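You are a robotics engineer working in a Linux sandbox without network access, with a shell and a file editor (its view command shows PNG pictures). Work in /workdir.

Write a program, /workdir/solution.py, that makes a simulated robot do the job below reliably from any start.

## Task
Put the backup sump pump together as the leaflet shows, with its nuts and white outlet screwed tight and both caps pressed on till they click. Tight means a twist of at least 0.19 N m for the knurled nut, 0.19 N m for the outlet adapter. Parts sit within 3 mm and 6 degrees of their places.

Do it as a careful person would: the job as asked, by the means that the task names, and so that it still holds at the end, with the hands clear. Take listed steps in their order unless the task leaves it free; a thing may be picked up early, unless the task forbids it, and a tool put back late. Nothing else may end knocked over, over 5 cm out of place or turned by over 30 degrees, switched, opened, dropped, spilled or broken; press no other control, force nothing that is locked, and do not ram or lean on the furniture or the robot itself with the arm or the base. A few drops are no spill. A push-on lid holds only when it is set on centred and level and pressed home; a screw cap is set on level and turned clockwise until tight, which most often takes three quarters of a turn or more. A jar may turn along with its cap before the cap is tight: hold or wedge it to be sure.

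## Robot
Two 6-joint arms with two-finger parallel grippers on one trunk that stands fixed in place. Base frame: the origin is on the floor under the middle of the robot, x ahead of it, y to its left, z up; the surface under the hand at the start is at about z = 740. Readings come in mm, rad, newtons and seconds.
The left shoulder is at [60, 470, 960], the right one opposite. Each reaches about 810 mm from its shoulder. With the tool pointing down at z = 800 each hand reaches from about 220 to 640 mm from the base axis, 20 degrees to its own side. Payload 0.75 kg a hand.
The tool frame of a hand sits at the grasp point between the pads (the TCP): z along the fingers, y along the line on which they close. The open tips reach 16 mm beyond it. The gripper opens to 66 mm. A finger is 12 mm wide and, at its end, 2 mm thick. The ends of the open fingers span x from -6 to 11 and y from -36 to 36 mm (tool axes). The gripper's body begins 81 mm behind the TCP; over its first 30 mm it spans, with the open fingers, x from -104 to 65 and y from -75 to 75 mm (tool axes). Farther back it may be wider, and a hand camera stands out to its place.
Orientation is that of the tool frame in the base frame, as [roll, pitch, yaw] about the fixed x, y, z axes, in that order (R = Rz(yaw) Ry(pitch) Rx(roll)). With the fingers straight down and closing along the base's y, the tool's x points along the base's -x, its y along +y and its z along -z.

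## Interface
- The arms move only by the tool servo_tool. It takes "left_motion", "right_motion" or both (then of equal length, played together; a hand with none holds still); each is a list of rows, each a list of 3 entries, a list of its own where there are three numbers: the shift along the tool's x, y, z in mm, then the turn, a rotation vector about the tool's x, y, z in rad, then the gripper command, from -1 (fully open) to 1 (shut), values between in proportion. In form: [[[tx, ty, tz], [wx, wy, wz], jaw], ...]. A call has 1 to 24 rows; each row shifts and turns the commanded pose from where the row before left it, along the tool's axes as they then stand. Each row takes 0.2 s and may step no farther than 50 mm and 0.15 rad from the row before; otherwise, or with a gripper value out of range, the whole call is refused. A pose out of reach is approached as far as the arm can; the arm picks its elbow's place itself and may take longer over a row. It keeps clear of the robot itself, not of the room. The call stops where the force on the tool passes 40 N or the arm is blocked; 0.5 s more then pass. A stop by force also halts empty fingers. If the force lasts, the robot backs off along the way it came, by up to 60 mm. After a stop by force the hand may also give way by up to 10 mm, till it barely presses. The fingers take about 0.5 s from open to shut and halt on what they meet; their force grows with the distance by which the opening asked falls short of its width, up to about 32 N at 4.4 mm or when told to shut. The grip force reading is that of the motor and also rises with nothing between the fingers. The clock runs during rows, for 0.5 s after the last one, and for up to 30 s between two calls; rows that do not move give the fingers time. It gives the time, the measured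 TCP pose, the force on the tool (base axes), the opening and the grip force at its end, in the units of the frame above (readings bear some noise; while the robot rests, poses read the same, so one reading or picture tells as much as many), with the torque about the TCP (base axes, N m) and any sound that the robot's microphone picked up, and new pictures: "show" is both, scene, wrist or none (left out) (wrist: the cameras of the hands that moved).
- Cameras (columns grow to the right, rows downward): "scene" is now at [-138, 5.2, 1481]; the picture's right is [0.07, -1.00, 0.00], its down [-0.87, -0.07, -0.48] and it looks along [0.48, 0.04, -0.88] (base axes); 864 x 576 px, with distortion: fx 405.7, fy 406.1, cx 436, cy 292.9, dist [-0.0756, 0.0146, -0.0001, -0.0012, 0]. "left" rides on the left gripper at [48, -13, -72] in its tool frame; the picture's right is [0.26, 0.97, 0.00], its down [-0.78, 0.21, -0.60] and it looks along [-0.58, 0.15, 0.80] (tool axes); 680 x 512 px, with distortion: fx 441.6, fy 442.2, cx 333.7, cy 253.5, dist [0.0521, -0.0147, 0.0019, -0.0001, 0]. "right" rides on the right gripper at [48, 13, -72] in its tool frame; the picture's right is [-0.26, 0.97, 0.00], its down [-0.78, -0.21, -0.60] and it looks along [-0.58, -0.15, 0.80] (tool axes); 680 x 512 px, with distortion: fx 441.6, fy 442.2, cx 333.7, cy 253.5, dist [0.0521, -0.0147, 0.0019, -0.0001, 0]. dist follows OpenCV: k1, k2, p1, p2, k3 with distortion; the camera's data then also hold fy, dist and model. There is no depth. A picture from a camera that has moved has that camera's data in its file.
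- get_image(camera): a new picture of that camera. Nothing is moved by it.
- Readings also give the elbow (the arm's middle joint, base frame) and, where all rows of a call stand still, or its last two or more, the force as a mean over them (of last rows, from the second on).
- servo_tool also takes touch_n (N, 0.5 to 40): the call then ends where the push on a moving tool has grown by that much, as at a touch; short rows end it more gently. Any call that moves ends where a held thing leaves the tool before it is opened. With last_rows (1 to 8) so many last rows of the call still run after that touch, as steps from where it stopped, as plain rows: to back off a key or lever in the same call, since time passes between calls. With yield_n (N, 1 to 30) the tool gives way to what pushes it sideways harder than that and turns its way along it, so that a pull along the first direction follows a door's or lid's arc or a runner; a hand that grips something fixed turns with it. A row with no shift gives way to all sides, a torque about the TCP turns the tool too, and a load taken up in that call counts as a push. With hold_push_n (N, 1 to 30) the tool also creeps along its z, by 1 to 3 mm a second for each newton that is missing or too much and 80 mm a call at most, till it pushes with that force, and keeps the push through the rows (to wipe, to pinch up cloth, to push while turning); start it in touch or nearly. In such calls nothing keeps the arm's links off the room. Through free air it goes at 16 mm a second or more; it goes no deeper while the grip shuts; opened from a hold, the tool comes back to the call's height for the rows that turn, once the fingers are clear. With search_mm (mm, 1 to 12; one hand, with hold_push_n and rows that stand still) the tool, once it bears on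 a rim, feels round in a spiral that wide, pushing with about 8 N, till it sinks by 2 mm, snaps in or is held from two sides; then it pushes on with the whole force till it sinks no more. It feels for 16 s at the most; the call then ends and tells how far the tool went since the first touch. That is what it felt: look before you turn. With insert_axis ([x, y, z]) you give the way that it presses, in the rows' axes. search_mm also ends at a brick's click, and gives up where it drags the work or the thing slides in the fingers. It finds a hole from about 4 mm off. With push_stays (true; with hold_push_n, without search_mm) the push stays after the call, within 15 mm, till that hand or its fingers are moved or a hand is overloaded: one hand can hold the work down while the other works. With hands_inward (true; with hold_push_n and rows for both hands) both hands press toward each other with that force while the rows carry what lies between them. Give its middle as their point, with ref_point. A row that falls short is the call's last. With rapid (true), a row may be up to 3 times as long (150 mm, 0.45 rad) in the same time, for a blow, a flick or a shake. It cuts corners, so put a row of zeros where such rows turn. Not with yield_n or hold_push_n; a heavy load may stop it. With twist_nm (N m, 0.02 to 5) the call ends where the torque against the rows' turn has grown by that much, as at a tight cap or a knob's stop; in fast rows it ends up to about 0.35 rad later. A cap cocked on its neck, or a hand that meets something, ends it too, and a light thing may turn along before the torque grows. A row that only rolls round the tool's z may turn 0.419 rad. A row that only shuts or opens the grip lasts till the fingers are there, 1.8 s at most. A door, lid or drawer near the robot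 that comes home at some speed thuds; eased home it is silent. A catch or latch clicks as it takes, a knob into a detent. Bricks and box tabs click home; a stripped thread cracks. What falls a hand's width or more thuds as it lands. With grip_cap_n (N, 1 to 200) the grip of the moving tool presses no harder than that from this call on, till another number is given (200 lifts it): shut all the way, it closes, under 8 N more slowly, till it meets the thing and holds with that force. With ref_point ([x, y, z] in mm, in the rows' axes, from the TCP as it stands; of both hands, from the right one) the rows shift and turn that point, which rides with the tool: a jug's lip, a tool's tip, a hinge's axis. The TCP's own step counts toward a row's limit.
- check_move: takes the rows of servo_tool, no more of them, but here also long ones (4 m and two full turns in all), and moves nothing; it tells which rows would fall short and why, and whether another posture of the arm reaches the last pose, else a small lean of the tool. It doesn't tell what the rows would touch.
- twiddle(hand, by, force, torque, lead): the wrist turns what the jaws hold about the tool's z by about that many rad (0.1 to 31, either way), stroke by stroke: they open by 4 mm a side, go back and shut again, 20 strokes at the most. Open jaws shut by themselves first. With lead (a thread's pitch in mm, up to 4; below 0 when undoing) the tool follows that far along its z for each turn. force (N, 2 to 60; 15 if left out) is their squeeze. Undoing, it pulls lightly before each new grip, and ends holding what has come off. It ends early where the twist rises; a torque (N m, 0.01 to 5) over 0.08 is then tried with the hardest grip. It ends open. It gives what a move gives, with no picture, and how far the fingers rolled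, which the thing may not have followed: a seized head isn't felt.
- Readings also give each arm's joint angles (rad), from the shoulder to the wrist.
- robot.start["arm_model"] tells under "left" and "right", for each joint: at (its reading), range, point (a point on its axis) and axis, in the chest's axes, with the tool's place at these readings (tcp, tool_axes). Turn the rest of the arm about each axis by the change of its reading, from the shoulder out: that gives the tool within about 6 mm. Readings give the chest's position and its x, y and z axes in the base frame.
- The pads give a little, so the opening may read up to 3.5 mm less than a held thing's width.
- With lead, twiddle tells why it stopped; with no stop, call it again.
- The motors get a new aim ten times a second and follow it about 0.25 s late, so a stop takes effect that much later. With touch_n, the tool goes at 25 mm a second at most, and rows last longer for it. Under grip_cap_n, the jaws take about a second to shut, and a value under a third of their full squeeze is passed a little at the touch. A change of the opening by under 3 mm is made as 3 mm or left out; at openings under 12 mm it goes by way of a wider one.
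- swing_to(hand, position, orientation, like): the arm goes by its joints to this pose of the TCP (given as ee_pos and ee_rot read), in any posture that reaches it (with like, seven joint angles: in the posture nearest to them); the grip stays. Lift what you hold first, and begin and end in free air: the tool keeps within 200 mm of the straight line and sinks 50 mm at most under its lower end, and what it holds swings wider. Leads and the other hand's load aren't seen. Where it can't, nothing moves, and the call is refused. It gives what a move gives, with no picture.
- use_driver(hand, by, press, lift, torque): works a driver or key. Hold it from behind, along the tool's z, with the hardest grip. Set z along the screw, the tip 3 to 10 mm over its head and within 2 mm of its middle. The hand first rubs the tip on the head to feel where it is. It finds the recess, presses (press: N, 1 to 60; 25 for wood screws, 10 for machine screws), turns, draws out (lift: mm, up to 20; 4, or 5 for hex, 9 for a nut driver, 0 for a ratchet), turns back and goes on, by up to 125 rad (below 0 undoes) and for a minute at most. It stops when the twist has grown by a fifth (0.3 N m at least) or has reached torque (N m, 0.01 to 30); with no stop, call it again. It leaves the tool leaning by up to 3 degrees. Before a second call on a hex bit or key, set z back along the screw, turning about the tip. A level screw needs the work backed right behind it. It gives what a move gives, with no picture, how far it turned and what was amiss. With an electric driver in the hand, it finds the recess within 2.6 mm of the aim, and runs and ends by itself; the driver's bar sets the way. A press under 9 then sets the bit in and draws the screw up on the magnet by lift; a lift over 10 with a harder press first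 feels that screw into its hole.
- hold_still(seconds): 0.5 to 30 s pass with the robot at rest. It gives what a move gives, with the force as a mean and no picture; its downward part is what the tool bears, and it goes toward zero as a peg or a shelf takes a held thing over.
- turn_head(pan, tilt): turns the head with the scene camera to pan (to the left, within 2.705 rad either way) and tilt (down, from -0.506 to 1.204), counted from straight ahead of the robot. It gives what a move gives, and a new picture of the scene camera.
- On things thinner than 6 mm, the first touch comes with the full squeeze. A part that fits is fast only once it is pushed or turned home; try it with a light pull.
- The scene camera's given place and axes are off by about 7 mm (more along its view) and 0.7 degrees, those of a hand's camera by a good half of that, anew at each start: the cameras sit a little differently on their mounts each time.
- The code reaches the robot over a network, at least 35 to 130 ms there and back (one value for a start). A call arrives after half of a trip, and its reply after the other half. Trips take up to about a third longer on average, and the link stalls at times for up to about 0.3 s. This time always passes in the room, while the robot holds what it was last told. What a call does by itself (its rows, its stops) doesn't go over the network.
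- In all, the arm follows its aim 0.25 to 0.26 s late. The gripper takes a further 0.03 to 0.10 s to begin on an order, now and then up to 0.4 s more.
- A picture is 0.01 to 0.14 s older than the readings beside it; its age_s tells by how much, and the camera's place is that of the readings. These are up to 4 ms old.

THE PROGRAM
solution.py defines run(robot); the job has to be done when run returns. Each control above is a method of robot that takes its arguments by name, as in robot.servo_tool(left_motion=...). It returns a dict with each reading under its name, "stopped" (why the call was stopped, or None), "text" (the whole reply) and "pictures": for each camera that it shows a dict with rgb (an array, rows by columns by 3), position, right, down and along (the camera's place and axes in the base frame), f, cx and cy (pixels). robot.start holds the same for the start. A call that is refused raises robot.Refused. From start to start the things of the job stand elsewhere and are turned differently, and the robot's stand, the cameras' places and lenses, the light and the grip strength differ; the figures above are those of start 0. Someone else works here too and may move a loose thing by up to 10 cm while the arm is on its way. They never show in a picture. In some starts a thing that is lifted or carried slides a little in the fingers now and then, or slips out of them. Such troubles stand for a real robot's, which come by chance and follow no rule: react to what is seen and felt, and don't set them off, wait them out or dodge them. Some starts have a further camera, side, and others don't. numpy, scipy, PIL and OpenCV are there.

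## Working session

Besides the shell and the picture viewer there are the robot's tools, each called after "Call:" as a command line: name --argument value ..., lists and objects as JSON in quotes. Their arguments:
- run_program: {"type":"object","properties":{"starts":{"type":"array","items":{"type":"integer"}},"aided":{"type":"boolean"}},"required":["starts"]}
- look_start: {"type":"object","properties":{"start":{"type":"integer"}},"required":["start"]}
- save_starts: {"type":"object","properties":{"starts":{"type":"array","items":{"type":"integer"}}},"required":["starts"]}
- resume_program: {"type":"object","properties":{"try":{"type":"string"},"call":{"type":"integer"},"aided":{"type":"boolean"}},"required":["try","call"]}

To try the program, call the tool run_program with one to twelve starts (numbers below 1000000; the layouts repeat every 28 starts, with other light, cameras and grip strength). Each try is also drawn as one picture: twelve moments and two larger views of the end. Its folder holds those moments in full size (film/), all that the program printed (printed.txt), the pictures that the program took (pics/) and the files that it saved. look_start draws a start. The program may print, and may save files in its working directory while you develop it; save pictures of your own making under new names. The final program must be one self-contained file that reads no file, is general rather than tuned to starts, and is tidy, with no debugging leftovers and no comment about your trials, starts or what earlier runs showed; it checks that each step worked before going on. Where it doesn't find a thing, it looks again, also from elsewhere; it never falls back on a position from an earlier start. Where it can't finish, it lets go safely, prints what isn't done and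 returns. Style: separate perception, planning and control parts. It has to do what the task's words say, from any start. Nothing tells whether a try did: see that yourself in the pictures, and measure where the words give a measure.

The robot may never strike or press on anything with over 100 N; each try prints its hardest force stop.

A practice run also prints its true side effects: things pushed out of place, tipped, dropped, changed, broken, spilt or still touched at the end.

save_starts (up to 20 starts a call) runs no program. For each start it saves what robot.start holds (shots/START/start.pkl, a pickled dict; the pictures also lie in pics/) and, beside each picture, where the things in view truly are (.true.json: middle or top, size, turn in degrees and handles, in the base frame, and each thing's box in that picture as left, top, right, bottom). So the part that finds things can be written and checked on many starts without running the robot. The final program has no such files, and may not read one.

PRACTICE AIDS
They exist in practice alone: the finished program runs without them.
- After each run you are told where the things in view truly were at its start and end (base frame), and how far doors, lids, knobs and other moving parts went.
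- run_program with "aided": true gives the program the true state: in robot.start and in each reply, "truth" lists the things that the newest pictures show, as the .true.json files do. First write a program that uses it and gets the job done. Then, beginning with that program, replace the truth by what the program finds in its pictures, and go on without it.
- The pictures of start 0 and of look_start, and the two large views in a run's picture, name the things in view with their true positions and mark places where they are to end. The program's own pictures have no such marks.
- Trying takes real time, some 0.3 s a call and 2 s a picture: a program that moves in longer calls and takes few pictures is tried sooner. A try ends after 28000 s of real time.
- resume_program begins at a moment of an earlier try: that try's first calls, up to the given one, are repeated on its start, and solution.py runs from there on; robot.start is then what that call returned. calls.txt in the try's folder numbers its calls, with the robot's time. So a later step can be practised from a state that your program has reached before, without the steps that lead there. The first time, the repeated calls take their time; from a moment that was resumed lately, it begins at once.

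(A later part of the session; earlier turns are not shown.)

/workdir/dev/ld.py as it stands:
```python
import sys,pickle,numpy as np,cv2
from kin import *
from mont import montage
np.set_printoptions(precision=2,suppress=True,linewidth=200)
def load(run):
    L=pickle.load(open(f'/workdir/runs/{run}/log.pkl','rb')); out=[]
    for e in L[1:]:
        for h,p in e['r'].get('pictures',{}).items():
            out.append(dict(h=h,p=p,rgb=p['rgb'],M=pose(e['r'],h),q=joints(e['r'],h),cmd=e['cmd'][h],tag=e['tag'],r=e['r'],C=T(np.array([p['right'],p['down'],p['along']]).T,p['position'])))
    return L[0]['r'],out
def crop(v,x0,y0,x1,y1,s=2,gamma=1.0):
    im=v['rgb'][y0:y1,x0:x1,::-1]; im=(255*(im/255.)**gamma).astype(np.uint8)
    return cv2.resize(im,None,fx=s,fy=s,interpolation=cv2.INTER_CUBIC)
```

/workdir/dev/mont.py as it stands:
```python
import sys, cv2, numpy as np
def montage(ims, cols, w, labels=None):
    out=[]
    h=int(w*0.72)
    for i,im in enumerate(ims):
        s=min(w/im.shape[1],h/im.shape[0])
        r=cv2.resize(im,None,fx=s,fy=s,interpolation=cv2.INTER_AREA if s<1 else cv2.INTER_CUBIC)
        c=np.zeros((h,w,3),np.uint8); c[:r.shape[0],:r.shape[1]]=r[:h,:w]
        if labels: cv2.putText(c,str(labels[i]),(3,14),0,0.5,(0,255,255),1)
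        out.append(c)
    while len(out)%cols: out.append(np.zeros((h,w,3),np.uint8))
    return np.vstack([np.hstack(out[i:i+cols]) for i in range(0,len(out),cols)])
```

Call:
run_program --starts '[1,4,6,8,11,12,14,16,22,24,26,27]' --aided true

```text
start 1: the program ran to its end; ended at 74 s after 152 calls; force stops 0; side effects: none; picture: runs/015_start1/film.png
truly, at the start (base frame, mm): pump housing middle [476.0, 34.0, 782.0], turned -93.0 degrees; impeller shaft middle [590.0, -95.0, 782.0], turned -90.0 degrees; impeller middle [503.0, 484.0, 766.0], turned 18.0 degrees; seal ring middle [381.0, 366.0, 755.0], turned -93.0 degrees; pump motor middle [549.0, 280.0, 776.0], turned -179.0 degrees; check poppet middle [450.0, -204.0, 759.0], turned -95.0 degrees; riser pipe middle [391.0, -226.0, 780.0], turned -143.0 degrees; float rod middle [590.0, -215.0, 811.0], turned -90.0 degrees; float bumper middle [307.0, 120.0, 747.0], turned -2.0 degrees; float middle [311.0, 16.0, 765.0], turned -108.0 degrees; knurled nut middle [291.0, 228.0, 748.0], turned -58.0 degrees; knurled nut middle [436.0, -142.0, 748.0], turned 42.0 degrees; knurled nut middle [498.0, -191.0, 748.0], turned 124.0 degrees; terminal cap middle [760.0, 491.0, 750.0], turned -35.0 degrees; outlet adapter middle [508.0, -324.0, 763.0], turned 179.0 degrees; float stop middle [620.0, 86.0, 749.0], turned -52.0 degrees
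truly, at the end (base frame, mm): pump housing middle [476.0, 34.0, 782.0], turned -93.0 degrees; impeller shaft middle [590.0, -95.0, 782.0], turned -90.0 degrees; impeller middle [503.0, 484.0, 766.0], turned 18.0 degrees; seal ring middle [381.0, 366.0, 755.0], turned -93.0 degrees; pump motor middle [549.0, 280.0, 776.0], turned -179.0 degrees; check poppet middle [450.0, -204.0, 759.0], turned -95.0 degrees; riser pipe middle [391.0, -226.0, 780.0], turned -143.0 degrees; float rod middle [590.0, -215.0, 811.0], turned -90.0 degrees; float bumper middle [307.0, 120.0, 747.0], turned -2.0 degrees; float middle [311.0, 16.0, 765.0], turned -108.0 degrees; knurled nut middle [291.0, 228.0, 748.0], turned -58.0 degrees; knurled nut middle [436.0, -142.0, 748.0], turned 42.0 degrees; knurled nut middle [498.0, -191.0, 748.0], turned 124.0 degrees; terminal cap middle [760.0, 491.0, 750.0], turned -35.0 degrees; outlet adapter middle [508.0, -324.0, 763.0], turned 179.0 degrees; float stop middle [620.0, 86.0, 749.0], turned -52.0 degrees

start 4: the program ran to its end; ended at 55 s after 32 calls; force stops 0; side effects: none; picture: runs/015_start4/film.png
truly, at the start (base frame, mm): pump housing middle [546.0, 133.0, 782.0], turned -91.0 degrees; impeller shaft middle [590.0, -95.0, 782.0], turned -90.0 degrees; impeller middle [361.0, 546.0, 766.0], turned -116.0 degrees; seal ring middle [379.0, 369.0, 755.0], turned -91.0 degrees; pump motor middle [544.0, 380.0, 776.0], turned -144.0 degrees; check poppet middle [508.0, -261.0, 759.0], turned -114.0 degrees; riser pipe middle [484.0, -323.0, 780.0], turned 91.0 degrees; float rod middle [590.0, -215.0, 811.0], turned -90.0 degrees; float bumper middle [419.0, -300.0, 747.0], turned 42.0 degrees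; float middle [475.0, -139.0, 765.0], turned 33.0 degrees; knurled nut middle [521.0, -60.0, 748.0], turned 144.0 degrees; knurled nut middle [395.0, -102.0, 748.0], turned 51.0 degrees; knurled nut middle [340.0, -163.0, 748.0], turned 113.0 degrees; terminal cap middle [590.0, 579.0, 750.0], turned -77.0 degrees; outlet adapter middle [407.0, 109.0, 763.0], turned 17.0 degrees; float stop middle [448.0, -76.0, 749.0], turned -57.0 degrees
truly, at the end (base frame, mm): pump housing middle [546.0, 133.0, 782.0], turned -91.0 degrees; impeller shaft middle [590.0, -95.0, 782.0], turned -90.0 degrees; impeller middle [361.0, 546.0, 766.0], turned -116.0 degrees; seal ring middle [379.0, 369.0, 755.0], turned -91.0 degrees; pump motor middle [544.0, 380.0, 776.0], turned -144.0 degrees; check poppet middle [508.0, -261.0, 759.0], turned -114.0 degrees; riser pipe middle [484.0, -323.0, 780.0], turned 91.0 degrees; float rod middle [590.0, -215.0, 811.0], turned -90.0 degrees; float bumper middle [419.0, -300.0, 747.0], turned 42.0 degrees; float middle [475.0, -139.0, 765.0], turned 33.0 degrees; knurled nut middle [521.0, -60.0, 748.0], turned 144.0 degrees; knurled nut middle [395.0, -102.0, 748.0], turned 51.0 degrees; knurled nut middle [340.0, -163.0, 748.0], turned 113.0 degrees; terminal cap middle [590.0, 579.0, 750.0], turned -77.0 degrees; outlet adapter middle [407.0, 109.0, 763.0], turned 17.0 degrees; float stop middle [448.0, -76.0, 749.0], turned -57.0 degrees

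start 6: the program ran to its end; ended at 56 s after 32 calls; force stops 0; side effects: none; picture: runs/015_start6/film.png
truly, at the start (base frame, mm): pump housing middle [512.0, 75.0, 782.0], turned 96.0 degrees; impeller shaft middle [640.0, -95.0, 782.0], turned -90.0 degrees; impeller middle [557.0, 623.0, 766.0], turned -177.0 degrees; seal ring middle [393.0, 383.0, 750.0], turned -91.0 degrees; pump motor middle [600.0, 349.0, 776.0], turned 122.0 degrees; check poppet middle [698.0, -206.0, 759.0], turned 116.0 degrees; riser pipe middle [500.0, -316.0, 780.0], turned 110.0 degrees; float rod middle [640.0, -215.0, 811.0], turned -90.0 degrees; float bumper middle [384.0, -40.0, 747.0], turned -15.0 degrees; float middle [543.0, -239.0, 765.0], turned -44.0 degrees; knurled nut middle [387.0, -90.0, 748.0], turned 45.0 degrees; knurled nut middle [340.0, 54.0, 748.0], turned -118.0 degrees; knurled nut middle [410.0, 272.0, 748.0], turned 7.0 degrees; terminal cap middle [555.0, 517.0, 750.0], turned -24.0 degrees; outlet adapter middle [406.0, -198.0, 763.0], turned -123.0 degrees; float stop middle [337.0, -96.0, 749.0], turned -116.0 degrees
truly, at the end (base frame, mm): pump housing middle [512.0, 75.0, 782.0], turned 96.0 degrees; impeller shaft middle [640.0, -95.0, 782.0], turned -90.0 degrees; impeller middle [557.0, 623.0, 766.0], turned -177.0 degrees; seal ring middle [393.0, 383.0, 750.0], turned -91.0 degrees; pump motor middle [600.0, 349.0, 776.0], turned 122.0 degrees; check poppet middle [698.0, -206.0, 759.0], turned 116.0 degrees; riser pipe middle [500.0, -316.0, 780.0], turned 110.0 degrees; float rod middle [640.0, -215.0, 811.0], turned -90.0 degrees; float bumper middle [384.0, -40.0, 747.0], turned -15.0 degrees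; float middle [543.0, -239.0, 765.0], turned -44.0 degrees; knurled nut middle [387.0, -90.0, 748.0], turned 45.0 degrees; knurled nut middle [340.0, 54.0, 748.0], turned -118.0 degrees; knurled nut middle [410.0, 272.0, 748.0], turned 7.0 degrees; terminal cap middle [555.0, 517.0, 750.0], turned -24.0 degrees; outlet adapter middle [406.0, -198.0, 763.0], turned -123.0 degrees; float stop middle [337.0, -96.0, 749.0], turned -116.0 degrees

start 8: the program ran to its end; ended at 56 s after 32 calls; force stops 0; side effects: none; picture: runs/015_start8/film.png
truly, at the start (base frame, mm): pump housing middle [505.0, 114.0, 782.0], turned -90.0 degrees; impeller shaft middle [590.0, -95.0, 782.0], turned -90.0 degrees; impeller middle [397.0, 604.0, 766.0], turned 81.0 degrees; seal ring middle [335.0, 368.0, 752.0], turned -90.0 degrees; pump motor middle [554.0, 352.0, 776.0], turned -23.0 degrees; check poppet middle [392.0, -34.0, 759.0], turned 149.0 degrees; riser pipe middle [582.0, -341.0, 780.0], turned 24.0 degrees; float rod middle [590.0, -215.0, 811.0], turned -90.0 degrees; float bumper middle [613.0, 25.0, 747.0], turned -88.0 degrees; float middle [493.0, -195.0, 765.0], turned -21.0 degrees; knurled nut middle [390.0, 180.0, 748.0], turned 50.0 degrees; knurled nut middle [659.0, 133.0, 748.0], turned -166.0 degrees; knurled nut middle [408.0, -274.0, 748.0], turned 45.0 degrees; terminal cap middle [475.0, 511.0, 750.0], turned 79.0 degrees; outlet adapter middle [477.0, -80.0, 763.0], turned 114.0 degrees; float stop middle [305.0, -85.0, 749.0], turned 0.0 degrees
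truly, at the end (base frame, mm): pump housing middle [505.0, 114.0, 782.0], turned -90.0 degrees; impeller shaft middle [590.0, -95.0, 782.0], turned -90.0 degrees; impeller middle [397.0, 604.0, 766.0], turned 81.0 degrees; seal ring middle [335.0, 368.0, 752.0], turned -90.0 degrees; pump motor middle [554.0, 352.0, 776.0], turned -23.0 degrees; check poppet middle [392.0, -34.0, 759.0], turned 149.0 degrees; riser pipe middle [582.0, -341.0, 780.0], turned 24.0 degrees; float rod middle [590.0, -215.0, 811.0], turned -90.0 degrees; float bumper middle [613.0, 25.0, 747.0], turned -88.0 degrees; float middle [493.0, -195.0, 765.0], turned -21.0 degrees; knurled nut middle [390.0, 180.0, 748.0], turned 50.0 degrees; knurled nut middle [659.0, 133.0, 748.0], turned -166.0 degrees; knurled nut middle [408.0, -274.0, 748.0], turned 45.0 degrees; terminal cap middle [475.0, 511.0, 750.0], turned 79.0 degrees; outlet adapter middle [477.0, -80.0, 763.0], turned 114.0 degrees; float stop middle [305.0, -85.0, 749.0], turned 0.0 degrees

start 11: the program ran to its end; ended at 54 s after 32 calls; force stops 0; side effects: none; picture: runs/015_start11/film.png
truly, at the start (base frame, mm): pump housing middle [508.0, 142.0, 782.0], turned -108.0 degrees; impeller shaft middle [590.0, -95.0, 782.0], turned -90.0 degrees; impeller middle [602.0, 623.0, 766.0], turned 148.0 degrees; seal ring middle [380.0, 367.0, 755.0], turned -89.0 degrees; pump motor middle [557.0, 418.0, 776.0], turned 98.0 degrees; check poppet middle [442.0, -333.0, 759.0], turned 162.0 degrees; riser pipe middle [407.0, -89.0, 780.0], turned -61.0 degrees; float rod middle [590.0, -215.0, 811.0], turned -90.0 degrees; float bumper middle [658.0, -172.0, 747.0], turned 99.0 degrees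; float middle [437.0, -218.0, 765.0], turned 79.0 degrees; knurled nut middle [298.0, 227.0, 748.0], turned 162.0 degrees; knurled nut middle [345.0, 181.0, 748.0], turned -72.0 degrees; knurled nut middle [358.0, 32.0, 748.0], turned 63.0 degrees; terminal cap middle [385.0, 547.0, 750.0], turned -145.0 degrees; outlet adapter middle [729.0, -222.0, 763.0], turned 13.0 degrees; float stop middle [590.0, -287.0, 749.0], turned -100.0 degrees
truly, at the end (base frame, mm): pump housing middle [508.0, 142.0, 782.0], turned -108.0 degrees; impeller shaft middle [590.0, -95.0, 782.0], turned -90.0 degrees; impeller middle [602.0, 623.0, 766.0], turned 148.0 degrees; seal ring middle [380.0, 367.0, 755.0], turned -89.0 degrees; pump motor middle [557.0, 418.0, 776.0], turned 98.0 degrees; check poppet middle [442.0, -333.0, 759.0], turned 162.0 degrees; riser pipe middle [407.0, -89.0, 780.0], turned -61.0 degrees; float rod middle [590.0, -215.0, 811.0], turned -90.0 degrees; float bumper middle [658.0, -172.0, 747.0], turned 99.0 degrees; float middle [437.0, -218.0, 765.0], turned 79.0 degrees; knurled nut middle [298.0, 227.0, 748.0], turned 162.0 degrees; knurled nut middle [345.0, 181.0, 748.0], turned -72.0 degrees; knurled nut middle [358.0, 32.0, 748.0], turned 63.0 degrees; terminal cap middle [385.0, 547.0, 750.0], turned -145.0 degrees; outlet adapter middle [729.0, -222.0, 763.0], turned 13.0 degrees; float stop middle [590.0, -287.0, 749.0], turned -100.0 degrees

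start 12: the program ran to its end; ended at 57 s after 32 calls; force stops 0; side effects: none; picture: runs/015_start12/film.png
truly, at the start (base frame, mm): pump housing middle [572.0, 15.0, 782.0], turned 92.0 degrees; impeller shaft middle [590.0, -195.0, 782.0], turned -90.0 degrees; impeller middle [363.0, 434.0, 766.0], turned 24.0 degrees; seal ring middle [353.0, 216.0, 750.0], turned -86.0 degrees; pump motor middle [579.0, 247.0, 776.0], turned -172.0 degrees; check poppet middle [319.0, -273.0, 759.0], turned 4.0 degrees; riser pipe middle [467.0, -272.0, 780.0], turned 178.0 degrees; float rod middle [590.0, -315.0, 811.0], turned -90.0 degrees; float bumper middle [669.0, -283.0, 747.0], turned -74.0 degrees; float middle [433.0, -84.0, 765.0], turned 20.0 degrees; knurled nut middle [410.0, -245.0, 748.0], turned 64.0 degrees; knurled nut middle [458.0, -166.0, 748.0], turned 112.0 degrees; knurled nut middle [400.0, 124.0, 748.0], turned -126.0 degrees; terminal cap middle [717.0, 315.0, 750.0], turned -94.0 degrees; outlet adapter middle [497.0, -348.0, 763.0], turned 59.0 degrees; float stop middle [447.0, 76.0, 749.0], turned 121.0 degrees
truly, at the end (base frame, mm): pump housing middle [572.0, 15.0, 782.0], turned 92.0 degrees; impeller shaft middle [590.0, -195.0, 782.0], turned -90.0 degrees; impeller middle [363.0, 434.0, 766.0], turned 24.0 degrees; seal ring middle [353.0, 216.0, 750.0], turned -86.0 degrees; pump motor middle [579.0, 247.0, 776.0], turned -172.0 degrees; check poppet middle [319.0, -273.0, 759.0], turned 4.0 degrees; riser pipe middle [467.0, -272.0, 780.0], turned 178.0 degrees; float rod middle [590.0, -315.0, 811.0], turned -90.0 degrees; float bumper middle [669.0, -283.0, 747.0], turned -74.0 degrees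; float middle [433.0, -84.0, 765.0], turned 20.0 degrees; knurled nut middle [410.0, -245.0, 748.0], turned 64.0 degrees; knurled nut middle [458.0, -166.0, 748.0], turned 112.0 degrees; knurled nut middle [400.0, 124.0, 748.0], turned -126.0 degrees; terminal cap middle [717.0, 315.0, 750.0], turned -94.0 degrees; outlet adapter middle [497.0, -348.0, 763.0], turned 59.0 degrees; float stop middle [447.0, 76.0, 749.0], turned 121.0 degrees

start 14: the program ran to its end; ended at 56 s after 32 calls; force stops 0; side effects: none; picture: runs/015_start14/film.png
truly, at the start (base frame, mm): pump housing middle [523.0, 22.0, 782.0], turned -89.0 degrees; impeller shaft middle [590.0, -195.0, 782.0], turned -90.0 degrees; impeller middle [341.0, 457.0, 766.0], turned 100.0 degrees; seal ring middle [375.0, 285.0, 755.0], turned -90.0 degrees; pump motor middle [553.0, 249.0, 776.0], turned -2.0 degrees; check poppet middle [642.0, -71.0, 759.0], turned -102.0 degrees; riser pipe middle [709.0, -248.0, 780.0], turned 135.0 degrees; float rod middle [590.0, -315.0, 811.0], turned -90.0 degrees; float bumper middle [308.0, 100.0, 747.0], turned 4.0 degrees; float middle [661.0, -355.0, 765.0], turned -168.0 degrees; knurled nut middle [332.0, -34.0, 748.0], turned 121.0 degrees; knurled nut middle [526.0, -270.0, 748.0], turned 148.0 degrees; knurled nut middle [311.0, -135.0, 748.0], turned -83.0 degrees; terminal cap middle [625.0, 437.0, 750.0], turned -139.0 degrees; outlet adapter middle [441.0, -287.0, 763.0], turned 40.0 degrees; float stop middle [515.0, -191.0, 749.0], turned 116.0 degrees
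truly, at the end (base frame, mm): pump housing middle [523.0, 22.0, 782.0], turned -89.0 degrees; impeller shaft middle [590.0, -195.0, 782.0], turned -90.0 degrees; impeller middle [341.0, 457.0, 766.0], turned 100.0 degrees; seal ring middle [375.0, 285.0, 755.0], turned -90.0 degrees; pump motor middle [553.0, 249.0, 776.0], turned -2.0 degrees; check poppet middle [642.0, -71.0, 759.0], turned -102.0 degrees; riser pipe middle [709.0, -248.0, 780.0], turned 135.0 degrees; float rod middle [590.0, -315.0, 811.0], turned -90.0 degrees; float bumper middle [308.0, 100.0, 747.0], turned 4.0 degrees; float middle [661.0, -355.0, 765.0], turned -168.0 degrees; knurled nut middle [332.0, -34.0, 748.0], turned 121.0 degrees; knurled nut middle [526.0, -270.0, 748.0], turned 148.0 degrees; knurled nut middle [311.0, -135.0, 748.0], turned -83.0 degrees; terminal cap middle [625.0, 437.0, 750.0], turned -139.0 degrees; outlet adapter middle [441.0, -287.0, 763.0], turned 40.0 degrees; float stop middle [515.0, -191.0, 749.0], turned 116.0 degrees

start 16: the program ran to its end; ended at 57 s after 32 calls; force stops 0; side effects: none; picture: runs/015_start16/film.png
truly, at the start (base frame, mm): pump housing middle [582.0, -51.0, 782.0], turned -99.0 degrees; impeller shaft middle [640.0, -245.0, 782.0], turned -90.0 degrees; impeller middle [443.0, 420.0, 766.0], turned 129.0 degrees; seal ring middle [425.0, 235.0, 755.0], turned -90.0 degrees; pump motor middle [587.0, 216.0, 776.0], turned -30.0 degrees; check poppet middle [603.0, -333.0, 759.0], turned 164.0 degrees; riser pipe middle [558.0, -232.0, 780.0], turned -10.0 degrees; float rod middle [640.0, -365.0, 811.0], turned -90.0 degrees; float bumper middle [502.0, -456.0, 747.0], turned 137.0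 degrees; float middle [463.0, -371.0, 765.0], turned -134.0 degrees; knurled nut middle [440.0, -194.0, 748.0], turned -151.0 degrees; knurled nut middle [368.0, 123.0, 748.0], turned -60.0 degrees; knurled nut middle [404.0, -25.0, 748.0], turned 133.0 degrees; terminal cap middle [769.0, 342.0, 750.0], turned 82.0 degrees; outlet adapter middle [630.0, -498.0, 763.0], turned 10.0 degrees; float stop middle [455.0, -27.0, 749.0], turned -133.0 degrees
truly, at the end (base frame, mm): pump housing middle [582.0, -51.0, 782.0], turned -99.0 degrees; impeller shaft middle [640.0, -245.0, 782.0], turned -90.0 degrees; impeller middle [443.0, 420.0, 766.0], turned 129.0 degrees; seal ring middle [425.0, 235.0, 755.0], turned -90.0 degrees; pump motor middle [587.0, 216.0, 776.0], turned -30.0 degrees; check poppet middle [603.0, -333.0, 759.0], turned 164.0 degrees; riser pipe middle [558.0, -232.0, 780.0], turned -10.0 degrees; float rod middle [640.0, -365.0, 811.0], turned -90.0 degrees; float bumper middle [502.0, -456.0, 747.0], turned 137.0 degrees; float middle [463.0, -371.0, 765.0], turned -134.0 degrees; knurled nut middle [440.0, -194.0, 748.0], turned -151.0 degrees; knurled nut middle [368.0, 123.0, 748.0], turned -60.0 degrees; knurled nut middle [404.0, -25.0, 748.0], turned 133.0 degrees; terminal cap middle [769.0, 342.0, 750.0], turned 82.0 degrees; outlet adapter middle [630.0, -498.0, 763.0], turned 10.0 degrees; float stop middle [455.0, -27.0, 749.0], turned -133.0 degrees

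start 22: the program ran to its end; ended at 54 s after 32 calls; force stops 0; side effects: none; picture: runs/015_start22/film.png
truly, at the start (base frame, mm): pump housing middle [629.0, 100.0, 782.0], turned -93.0 degrees; impeller shaft middle [690.0, -95.0, 782.0], turned -90.0 degrees; impeller middle [486.0, 514.0, 766.0], turned -16.0 degrees; seal ring middle [475.0, 385.0, 755.0], turned -90.0 degrees; pump motor middle [656.0, 358.0, 776.0], turned 43.0 degrees; check poppet middle [730.0, -165.0, 759.0], turned -104.0 degrees; riser pipe middle [455.0, -262.0, 780.0], turned -33.0 degrees; float rod middle [690.0, -215.0, 811.0], turned -90.0 degrees; float bumper middle [599.0, -121.0, 747.0], turned -163.0 degrees; float middle [505.0, -167.0, 765.0], turned -19.0 degrees; knurled nut middle [502.0, 219.0, 748.0], turned -116.0 degrees; knurled nut middle [480.0, 288.0, 748.0], turned -46.0 degrees; knurled nut middle [464.0, 139.0, 748.0], turned 0.0 degrees; terminal cap middle [734.0, 532.0, 750.0], turned -95.0 degrees; outlet adapter middle [609.0, -314.0, 763.0], turned -144.0 degrees; float stop middle [404.0, -61.0, 749.0], turned 8.0 degrees
truly, at the end (base frame, mm): pump housing middle [629.0, 100.0, 782.0], turned -93.0 degrees; impeller shaft middle [690.0, -95.0, 782.0], turned -90.0 degrees; impeller middle [486.0, 514.0, 766.0], turned -16.0 degrees; seal ring middle [475.0, 385.0, 755.0], turned -90.0 degrees; pump motor middle [656.0, 358.0, 776.0], turned 43.0 degrees; check poppet middle [730.0, -165.0, 759.0], turned -104.0 degrees; riser pipe middle [455.0, -262.0, 780.0], turned -33.0 degrees; float rod middle [690.0, -215.0, 811.0], turned -90.0 degrees; float bumper middle [599.0, -121.0, 747.0], turned -163.0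 degrees; float middle [505.0, -167.0, 765.0], turned -19.0 degrees; knurled nut middle [502.0, 219.0, 748.0], turned -116.0 degrees; knurled nut middle [480.0, 288.0, 748.0], turned -46.0 degrees; knurled nut middle [464.0, 139.0, 748.0], turned 0.0 degrees; terminal cap middle [734.0, 532.0, 750.0], turned -95.0 degrees; outlet adapter middle [609.0, -314.0, 763.0], turned -144.0 degrees; float stop middle [404.0, -61.0, 749.0], turned 8.0 degrees

start 24: the program ran to its end; ended at 55 s after 32 calls; force stops 0; side effects: none; picture: runs/015_start24/film.png
truly, at the start (base frame, mm): pump housing middle [455.0, 93.0, 782.0], turned 7.0 degrees; impeller shaft middle [590.0, -195.0, 782.0], turned -90.0 degrees; impeller middle [707.0, 415.0, 766.0], turned -91.0 degrees; seal ring middle [403.0, 285.0, 750.0], turned -86.0 degrees; pump motor middle [546.0, 273.0, 776.0], turned -88.0 degrees; check poppet middle [640.0, 47.0, 759.0], turned -159.0 degrees; riser pipe middle [456.0, -200.0, 780.0], turned -74.0 degrees; float rod middle [590.0, -315.0, 811.0], turned -90.0 degrees; float bumper middle [400.0, -44.0, 747.0], turned 74.0 degrees; float middle [462.0, -289.0, 765.0], turned 36.0 degrees; knurled nut middle [635.0, -44.0, 748.0], turned -73.0 degrees; knurled nut middle [293.0, -99.0, 748.0], turned 144.0 degrees; knurled nut middle [341.0, -199.0, 748.0], turned -150.0 degrees; terminal cap middle [404.0, 533.0, 750.0], turned -84.0 degrees; outlet adapter middle [495.0, -118.0, 763.0], turned -50.0 degrees; float stop middle [653.0, -215.0, 749.0], turned -86.0 degrees
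truly, at the end (base frame, mm): pump housing middle [455.0, 93.0, 782.0], turned 7.0 degrees; impeller shaft middle [590.0, -195.0, 782.0], turned -90.0 degrees; impeller middle [707.0, 415.0, 766.0], turned -91.0 degrees; seal ring middle [403.0, 285.0, 750.0], turned -86.0 degrees; pump motor middle [546.0, 273.0, 776.0], turned -88.0 degrees; check poppet middle [640.0, 47.0, 759.0], turned -159.0 degrees; riser pipe middle [456.0, -200.0, 780.0], turned -74.0 degrees; float rod middle [590.0, -315.0, 811.0], turned -90.0 degrees; float bumper middle [400.0, -44.0, 747.0], turned 74.0 degrees; float middle [462.0, -289.0, 765.0], turned 36.0 degrees; knurled nut middle [635.0, -44.0, 748.0], turned -73.0 degrees; knurled nut middle [293.0, -99.0, 748.0], turned 144.0 degrees; knurled nut middle [341.0, -199.0, 748.0], turned -150.0 degrees; terminal cap middle [404.0, 533.0, 750.0], turned -84.0 degrees; outlet adapter middle [495.0, -118.0, 763.0], turned -50.0 degrees; float stop middle [653.0, -215.0, 749.0], turned -86.0 degrees

start 26: the program ran to its end; ended at 55 s after 32 calls; force stops 0; side effects: none; picture: runs/015_start26/film.png
truly, at the start (base frame, mm): pump housing middle [582.0, 32.0, 782.0], turned -98.0 degrees; impeller shaft middle [640.0, -195.0, 782.0], turned -90.0 degrees; impeller middle [553.0, 476.0, 766.0], turned 4.0 degrees; seal ring middle [387.0, 222.0, 749.0], turned -90.0 degrees; pump motor middle [737.0, 327.0, 776.0], turned -80.0 degrees; check poppet middle [735.0, -330.0, 759.0], turned 63.0 degrees; riser pipe middle [443.0, -118.0, 780.0], turned 107.0 degrees; float rod middle [640.0, -315.0, 811.0], turned -90.0 degrees; float bumper middle [697.0, -242.0, 747.0], turned 140.0 degrees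; float middle [521.0, -410.0, 765.0], turned -83.0 degrees; knurled nut middle [457.0, 378.0, 748.0], turned 112.0 degrees; knurled nut middle [441.0, 77.0, 748.0], turned -49.0 degrees; knurled nut middle [366.0, 15.0, 748.0], turned 94.0 degrees; terminal cap middle [548.0, 327.0, 750.0], turned 154.0 degrees; outlet adapter middle [404.0, -260.0, 763.0], turned -160.0 degrees; float stop middle [473.0, -258.0, 749.0], turned 16.0 degrees
truly, at the end (base frame, mm): pump housing middle [582.0, 32.0, 782.0], turned -98.0 degrees; impeller shaft middle [640.0, -195.0, 782.0], turned -90.0 degrees; impeller middle [553.0, 476.0, 766.0], turned 4.0 degrees; seal ring middle [387.0, 222.0, 749.0], turned -90.0 degrees; pump motor middle [737.0, 327.0, 776.0], turned -80.0 degrees; check poppet middle [735.0, -330.0, 759.0], turned 63.0 degrees; riser pipe middle [443.0, -118.0, 780.0], turned 107.0 degrees; float rod middle [640.0, -315.0, 811.0], turned -90.0 degrees; float bumper middle [697.0, -242.0, 747.0], turned 140.0 degrees; float middle [521.0, -410.0, 765.0], turned -83.0 degrees; knurled nut middle [457.0, 378.0, 748.0], turned 112.0 degrees; knurled nut middle [441.0, 77.0, 748.0], turned -49.0 degrees; knurled nut middle [366.0, 15.0, 748.0], turned 94.0 degrees; terminal cap middle [548.0, 327.0, 750.0], turned 154.0 degrees; outlet adapter middle [404.0, -260.0, 763.0], turned -160.0 degrees; float stop middle [473.0, -258.0, 749.0], turned 16.0 degrees

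start 27: the program ran to its end; ended at 57 s after 32 calls; force stops 2, the hardest at 46 N; side effects: none; picture: runs/015_start27/film.png
truly, at the start (base frame, mm): pump housing middle [485.0, 153.0, 782.0], turned -91.0 degrees; impeller shaft middle [590.0, -45.0, 782.0], turned -90.0 degrees; impeller middle [452.0, 618.0, 766.0], turned 74.0 degrees; seal ring middle [375.0, 435.0, 755.0], turned -90.0 degrees; pump motor middle [567.0, 460.0, 776.0], turned -155.0 degrees; check poppet middle [297.0, -12.0, 759.0], turned 78.0 degrees; riser pipe middle [433.0, -118.0, 780.0], turned -180.0 degrees; float rod middle [590.0, -165.0, 811.0], turned -90.0 degrees; float bumper middle [503.0, -39.0, 747.0], turned 45.0 degrees; float middle [409.0, -224.0, 765.0], turned -168.0 degrees; knurled nut middle [620.0, 214.0, 748.0], turned 157.0 degrees; knurled nut middle [298.0, 185.0, 748.0], turned -49.0 degrees; knurled nut middle [304.0, -96.0, 748.0], turned -34.0 degrees; terminal cap middle [683.0, 599.0, 750.0], turned -143.0 degrees; outlet adapter middle [314.0, 109.0, 763.0], turned -68.0 degrees; float stop middle [343.0, -188.0, 749.0], turned 166.0 degrees
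truly, at the end (base frame, mm): pump housing middle [485.0, 153.0, 782.0], turned -91.0 degrees; impeller shaft middle [590.0, -45.0, 782.0], turned -90.0 degrees; impeller middle [452.0, 618.0, 766.0], turned 74.0 degrees; seal ring middle [375.0, 435.0, 755.0], turned -90.0 degrees; pump motor middle [567.0, 460.0, 776.0], turned -155.0 degrees; check poppet middle [297.0, -12.0, 759.0], turned 78.0 degrees; riser pipe middle [433.0, -118.0, 780.0], turned -180.0 degrees; float rod middle [590.0, -165.0, 811.0], turned -90.0 degrees; float bumper middle [503.0, -39.0, 747.0], turned 45.0 degrees; float middle [409.0, -224.0, 765.0], turned -168.0 degrees; knurled nut middle [620.0, 214.0, 748.0], turned 157.0 degrees; knurled nut middle [298.0, 185.0, 748.0], turned -49.0 degrees; knurled nut middle [304.0, -96.0, 748.0], turned -34.0 degrees; terminal cap middle [683.0, 599.0, 750.0], turned -143.0 degrees; outlet adapter middle [314.0, 109.0, 763.0], turned -68.0 degrees; float stop middle [343.0, -188.0, 749.0], turned 166.0 degrees
!!  stopped in row 3 (right hand): the force on the tool passed its limit at 41 N (the readings are from after the stop); the commanded pose is now the measured one []
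!!  stopped in row 3 (right hand): the force on the tool passed its limit at 46 N (the readings are from after the stop); the commanded pose is now the measured one []
```

View /workdir/runs/015_start27/film.png

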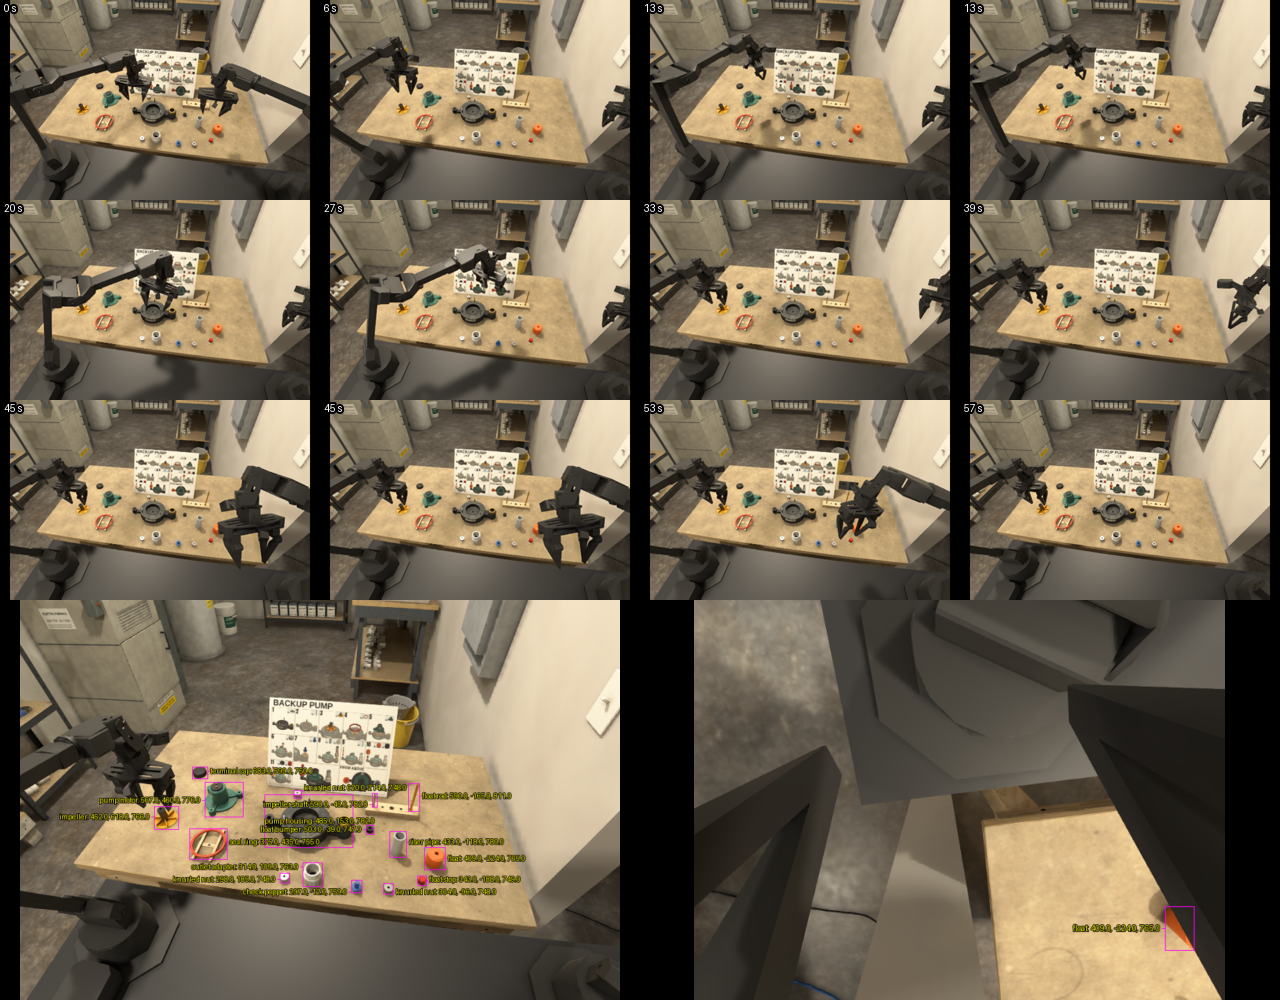

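```bash
cd /workdir/dev; python -c "
from ld import *
L=pickle.load(open('/workdir/runs/015_start27/log.pkl','rb'))
for e in L:
    if e['r'].get('stopped'): r=e['r'];print(r['clock'],r['right_ee_pos'],r['right_ee_rot'],r['right_ft_force'],r['right_elbow'],e['cmd']['right'][:3,3])
_,V=load('015_start27')
cv2.imwrite('../view/a.png',montage([v['rgb'][::-1,::-1,::-1] for v in V],5,400))
P=pickle.load(open('/workdir/runs/015_start1/probe.pkl','rb'))
import collections
print(collections.Counter(t[:150] for M,t in P).most_common(6))
"
```

```text
32.8 [309.0, -440.7, 1035.0] [-3.121, -0.284, 2.979] [1.8, 2.3, 5.3] [69.0, -469.0, 1266.1] [ 330.24 -424.45 1053.78]
34.8 [329.9, -435.1, 1029.3] [-3.061, -0.246, 2.714] [6.1, 2.7, 2.6] [85.0, -468.0, 1265.0] [ 532.65 -414.57 1048.96]
[('every row is in reach', 102), ("left hand would fall short: row 1 (row 1: the arm would meet the robot's body; short by 5.0 mm and 0.017 rad; no clear posture reaches the last pose f", 2), ("left hand would fall short: row 1 (row 1: the arm would meet the robot's body; short by 45.0 mm and 0.07 rad; no clear posture reaches the last pose f", 1), ('left hand would fall short: row 1 (row 1: joint 6 at its end (1 is at the shoulder); short by 46.0 mm and 0.419 rad; another posture of the arm reache', 1), ('left hand would fall short: row 1 (row 1: joint 6 at its end (1 is at the shoulder); short by 100.0 mm and 0.524 rad; another posture of the arm reach', 1), ('left hand would fall short: row 1 (row 1: joint 6 at its end (1 is at the shoulder); short by 14.0 mm and 0.227 rad; another posture of the arm reache', 1)]
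```

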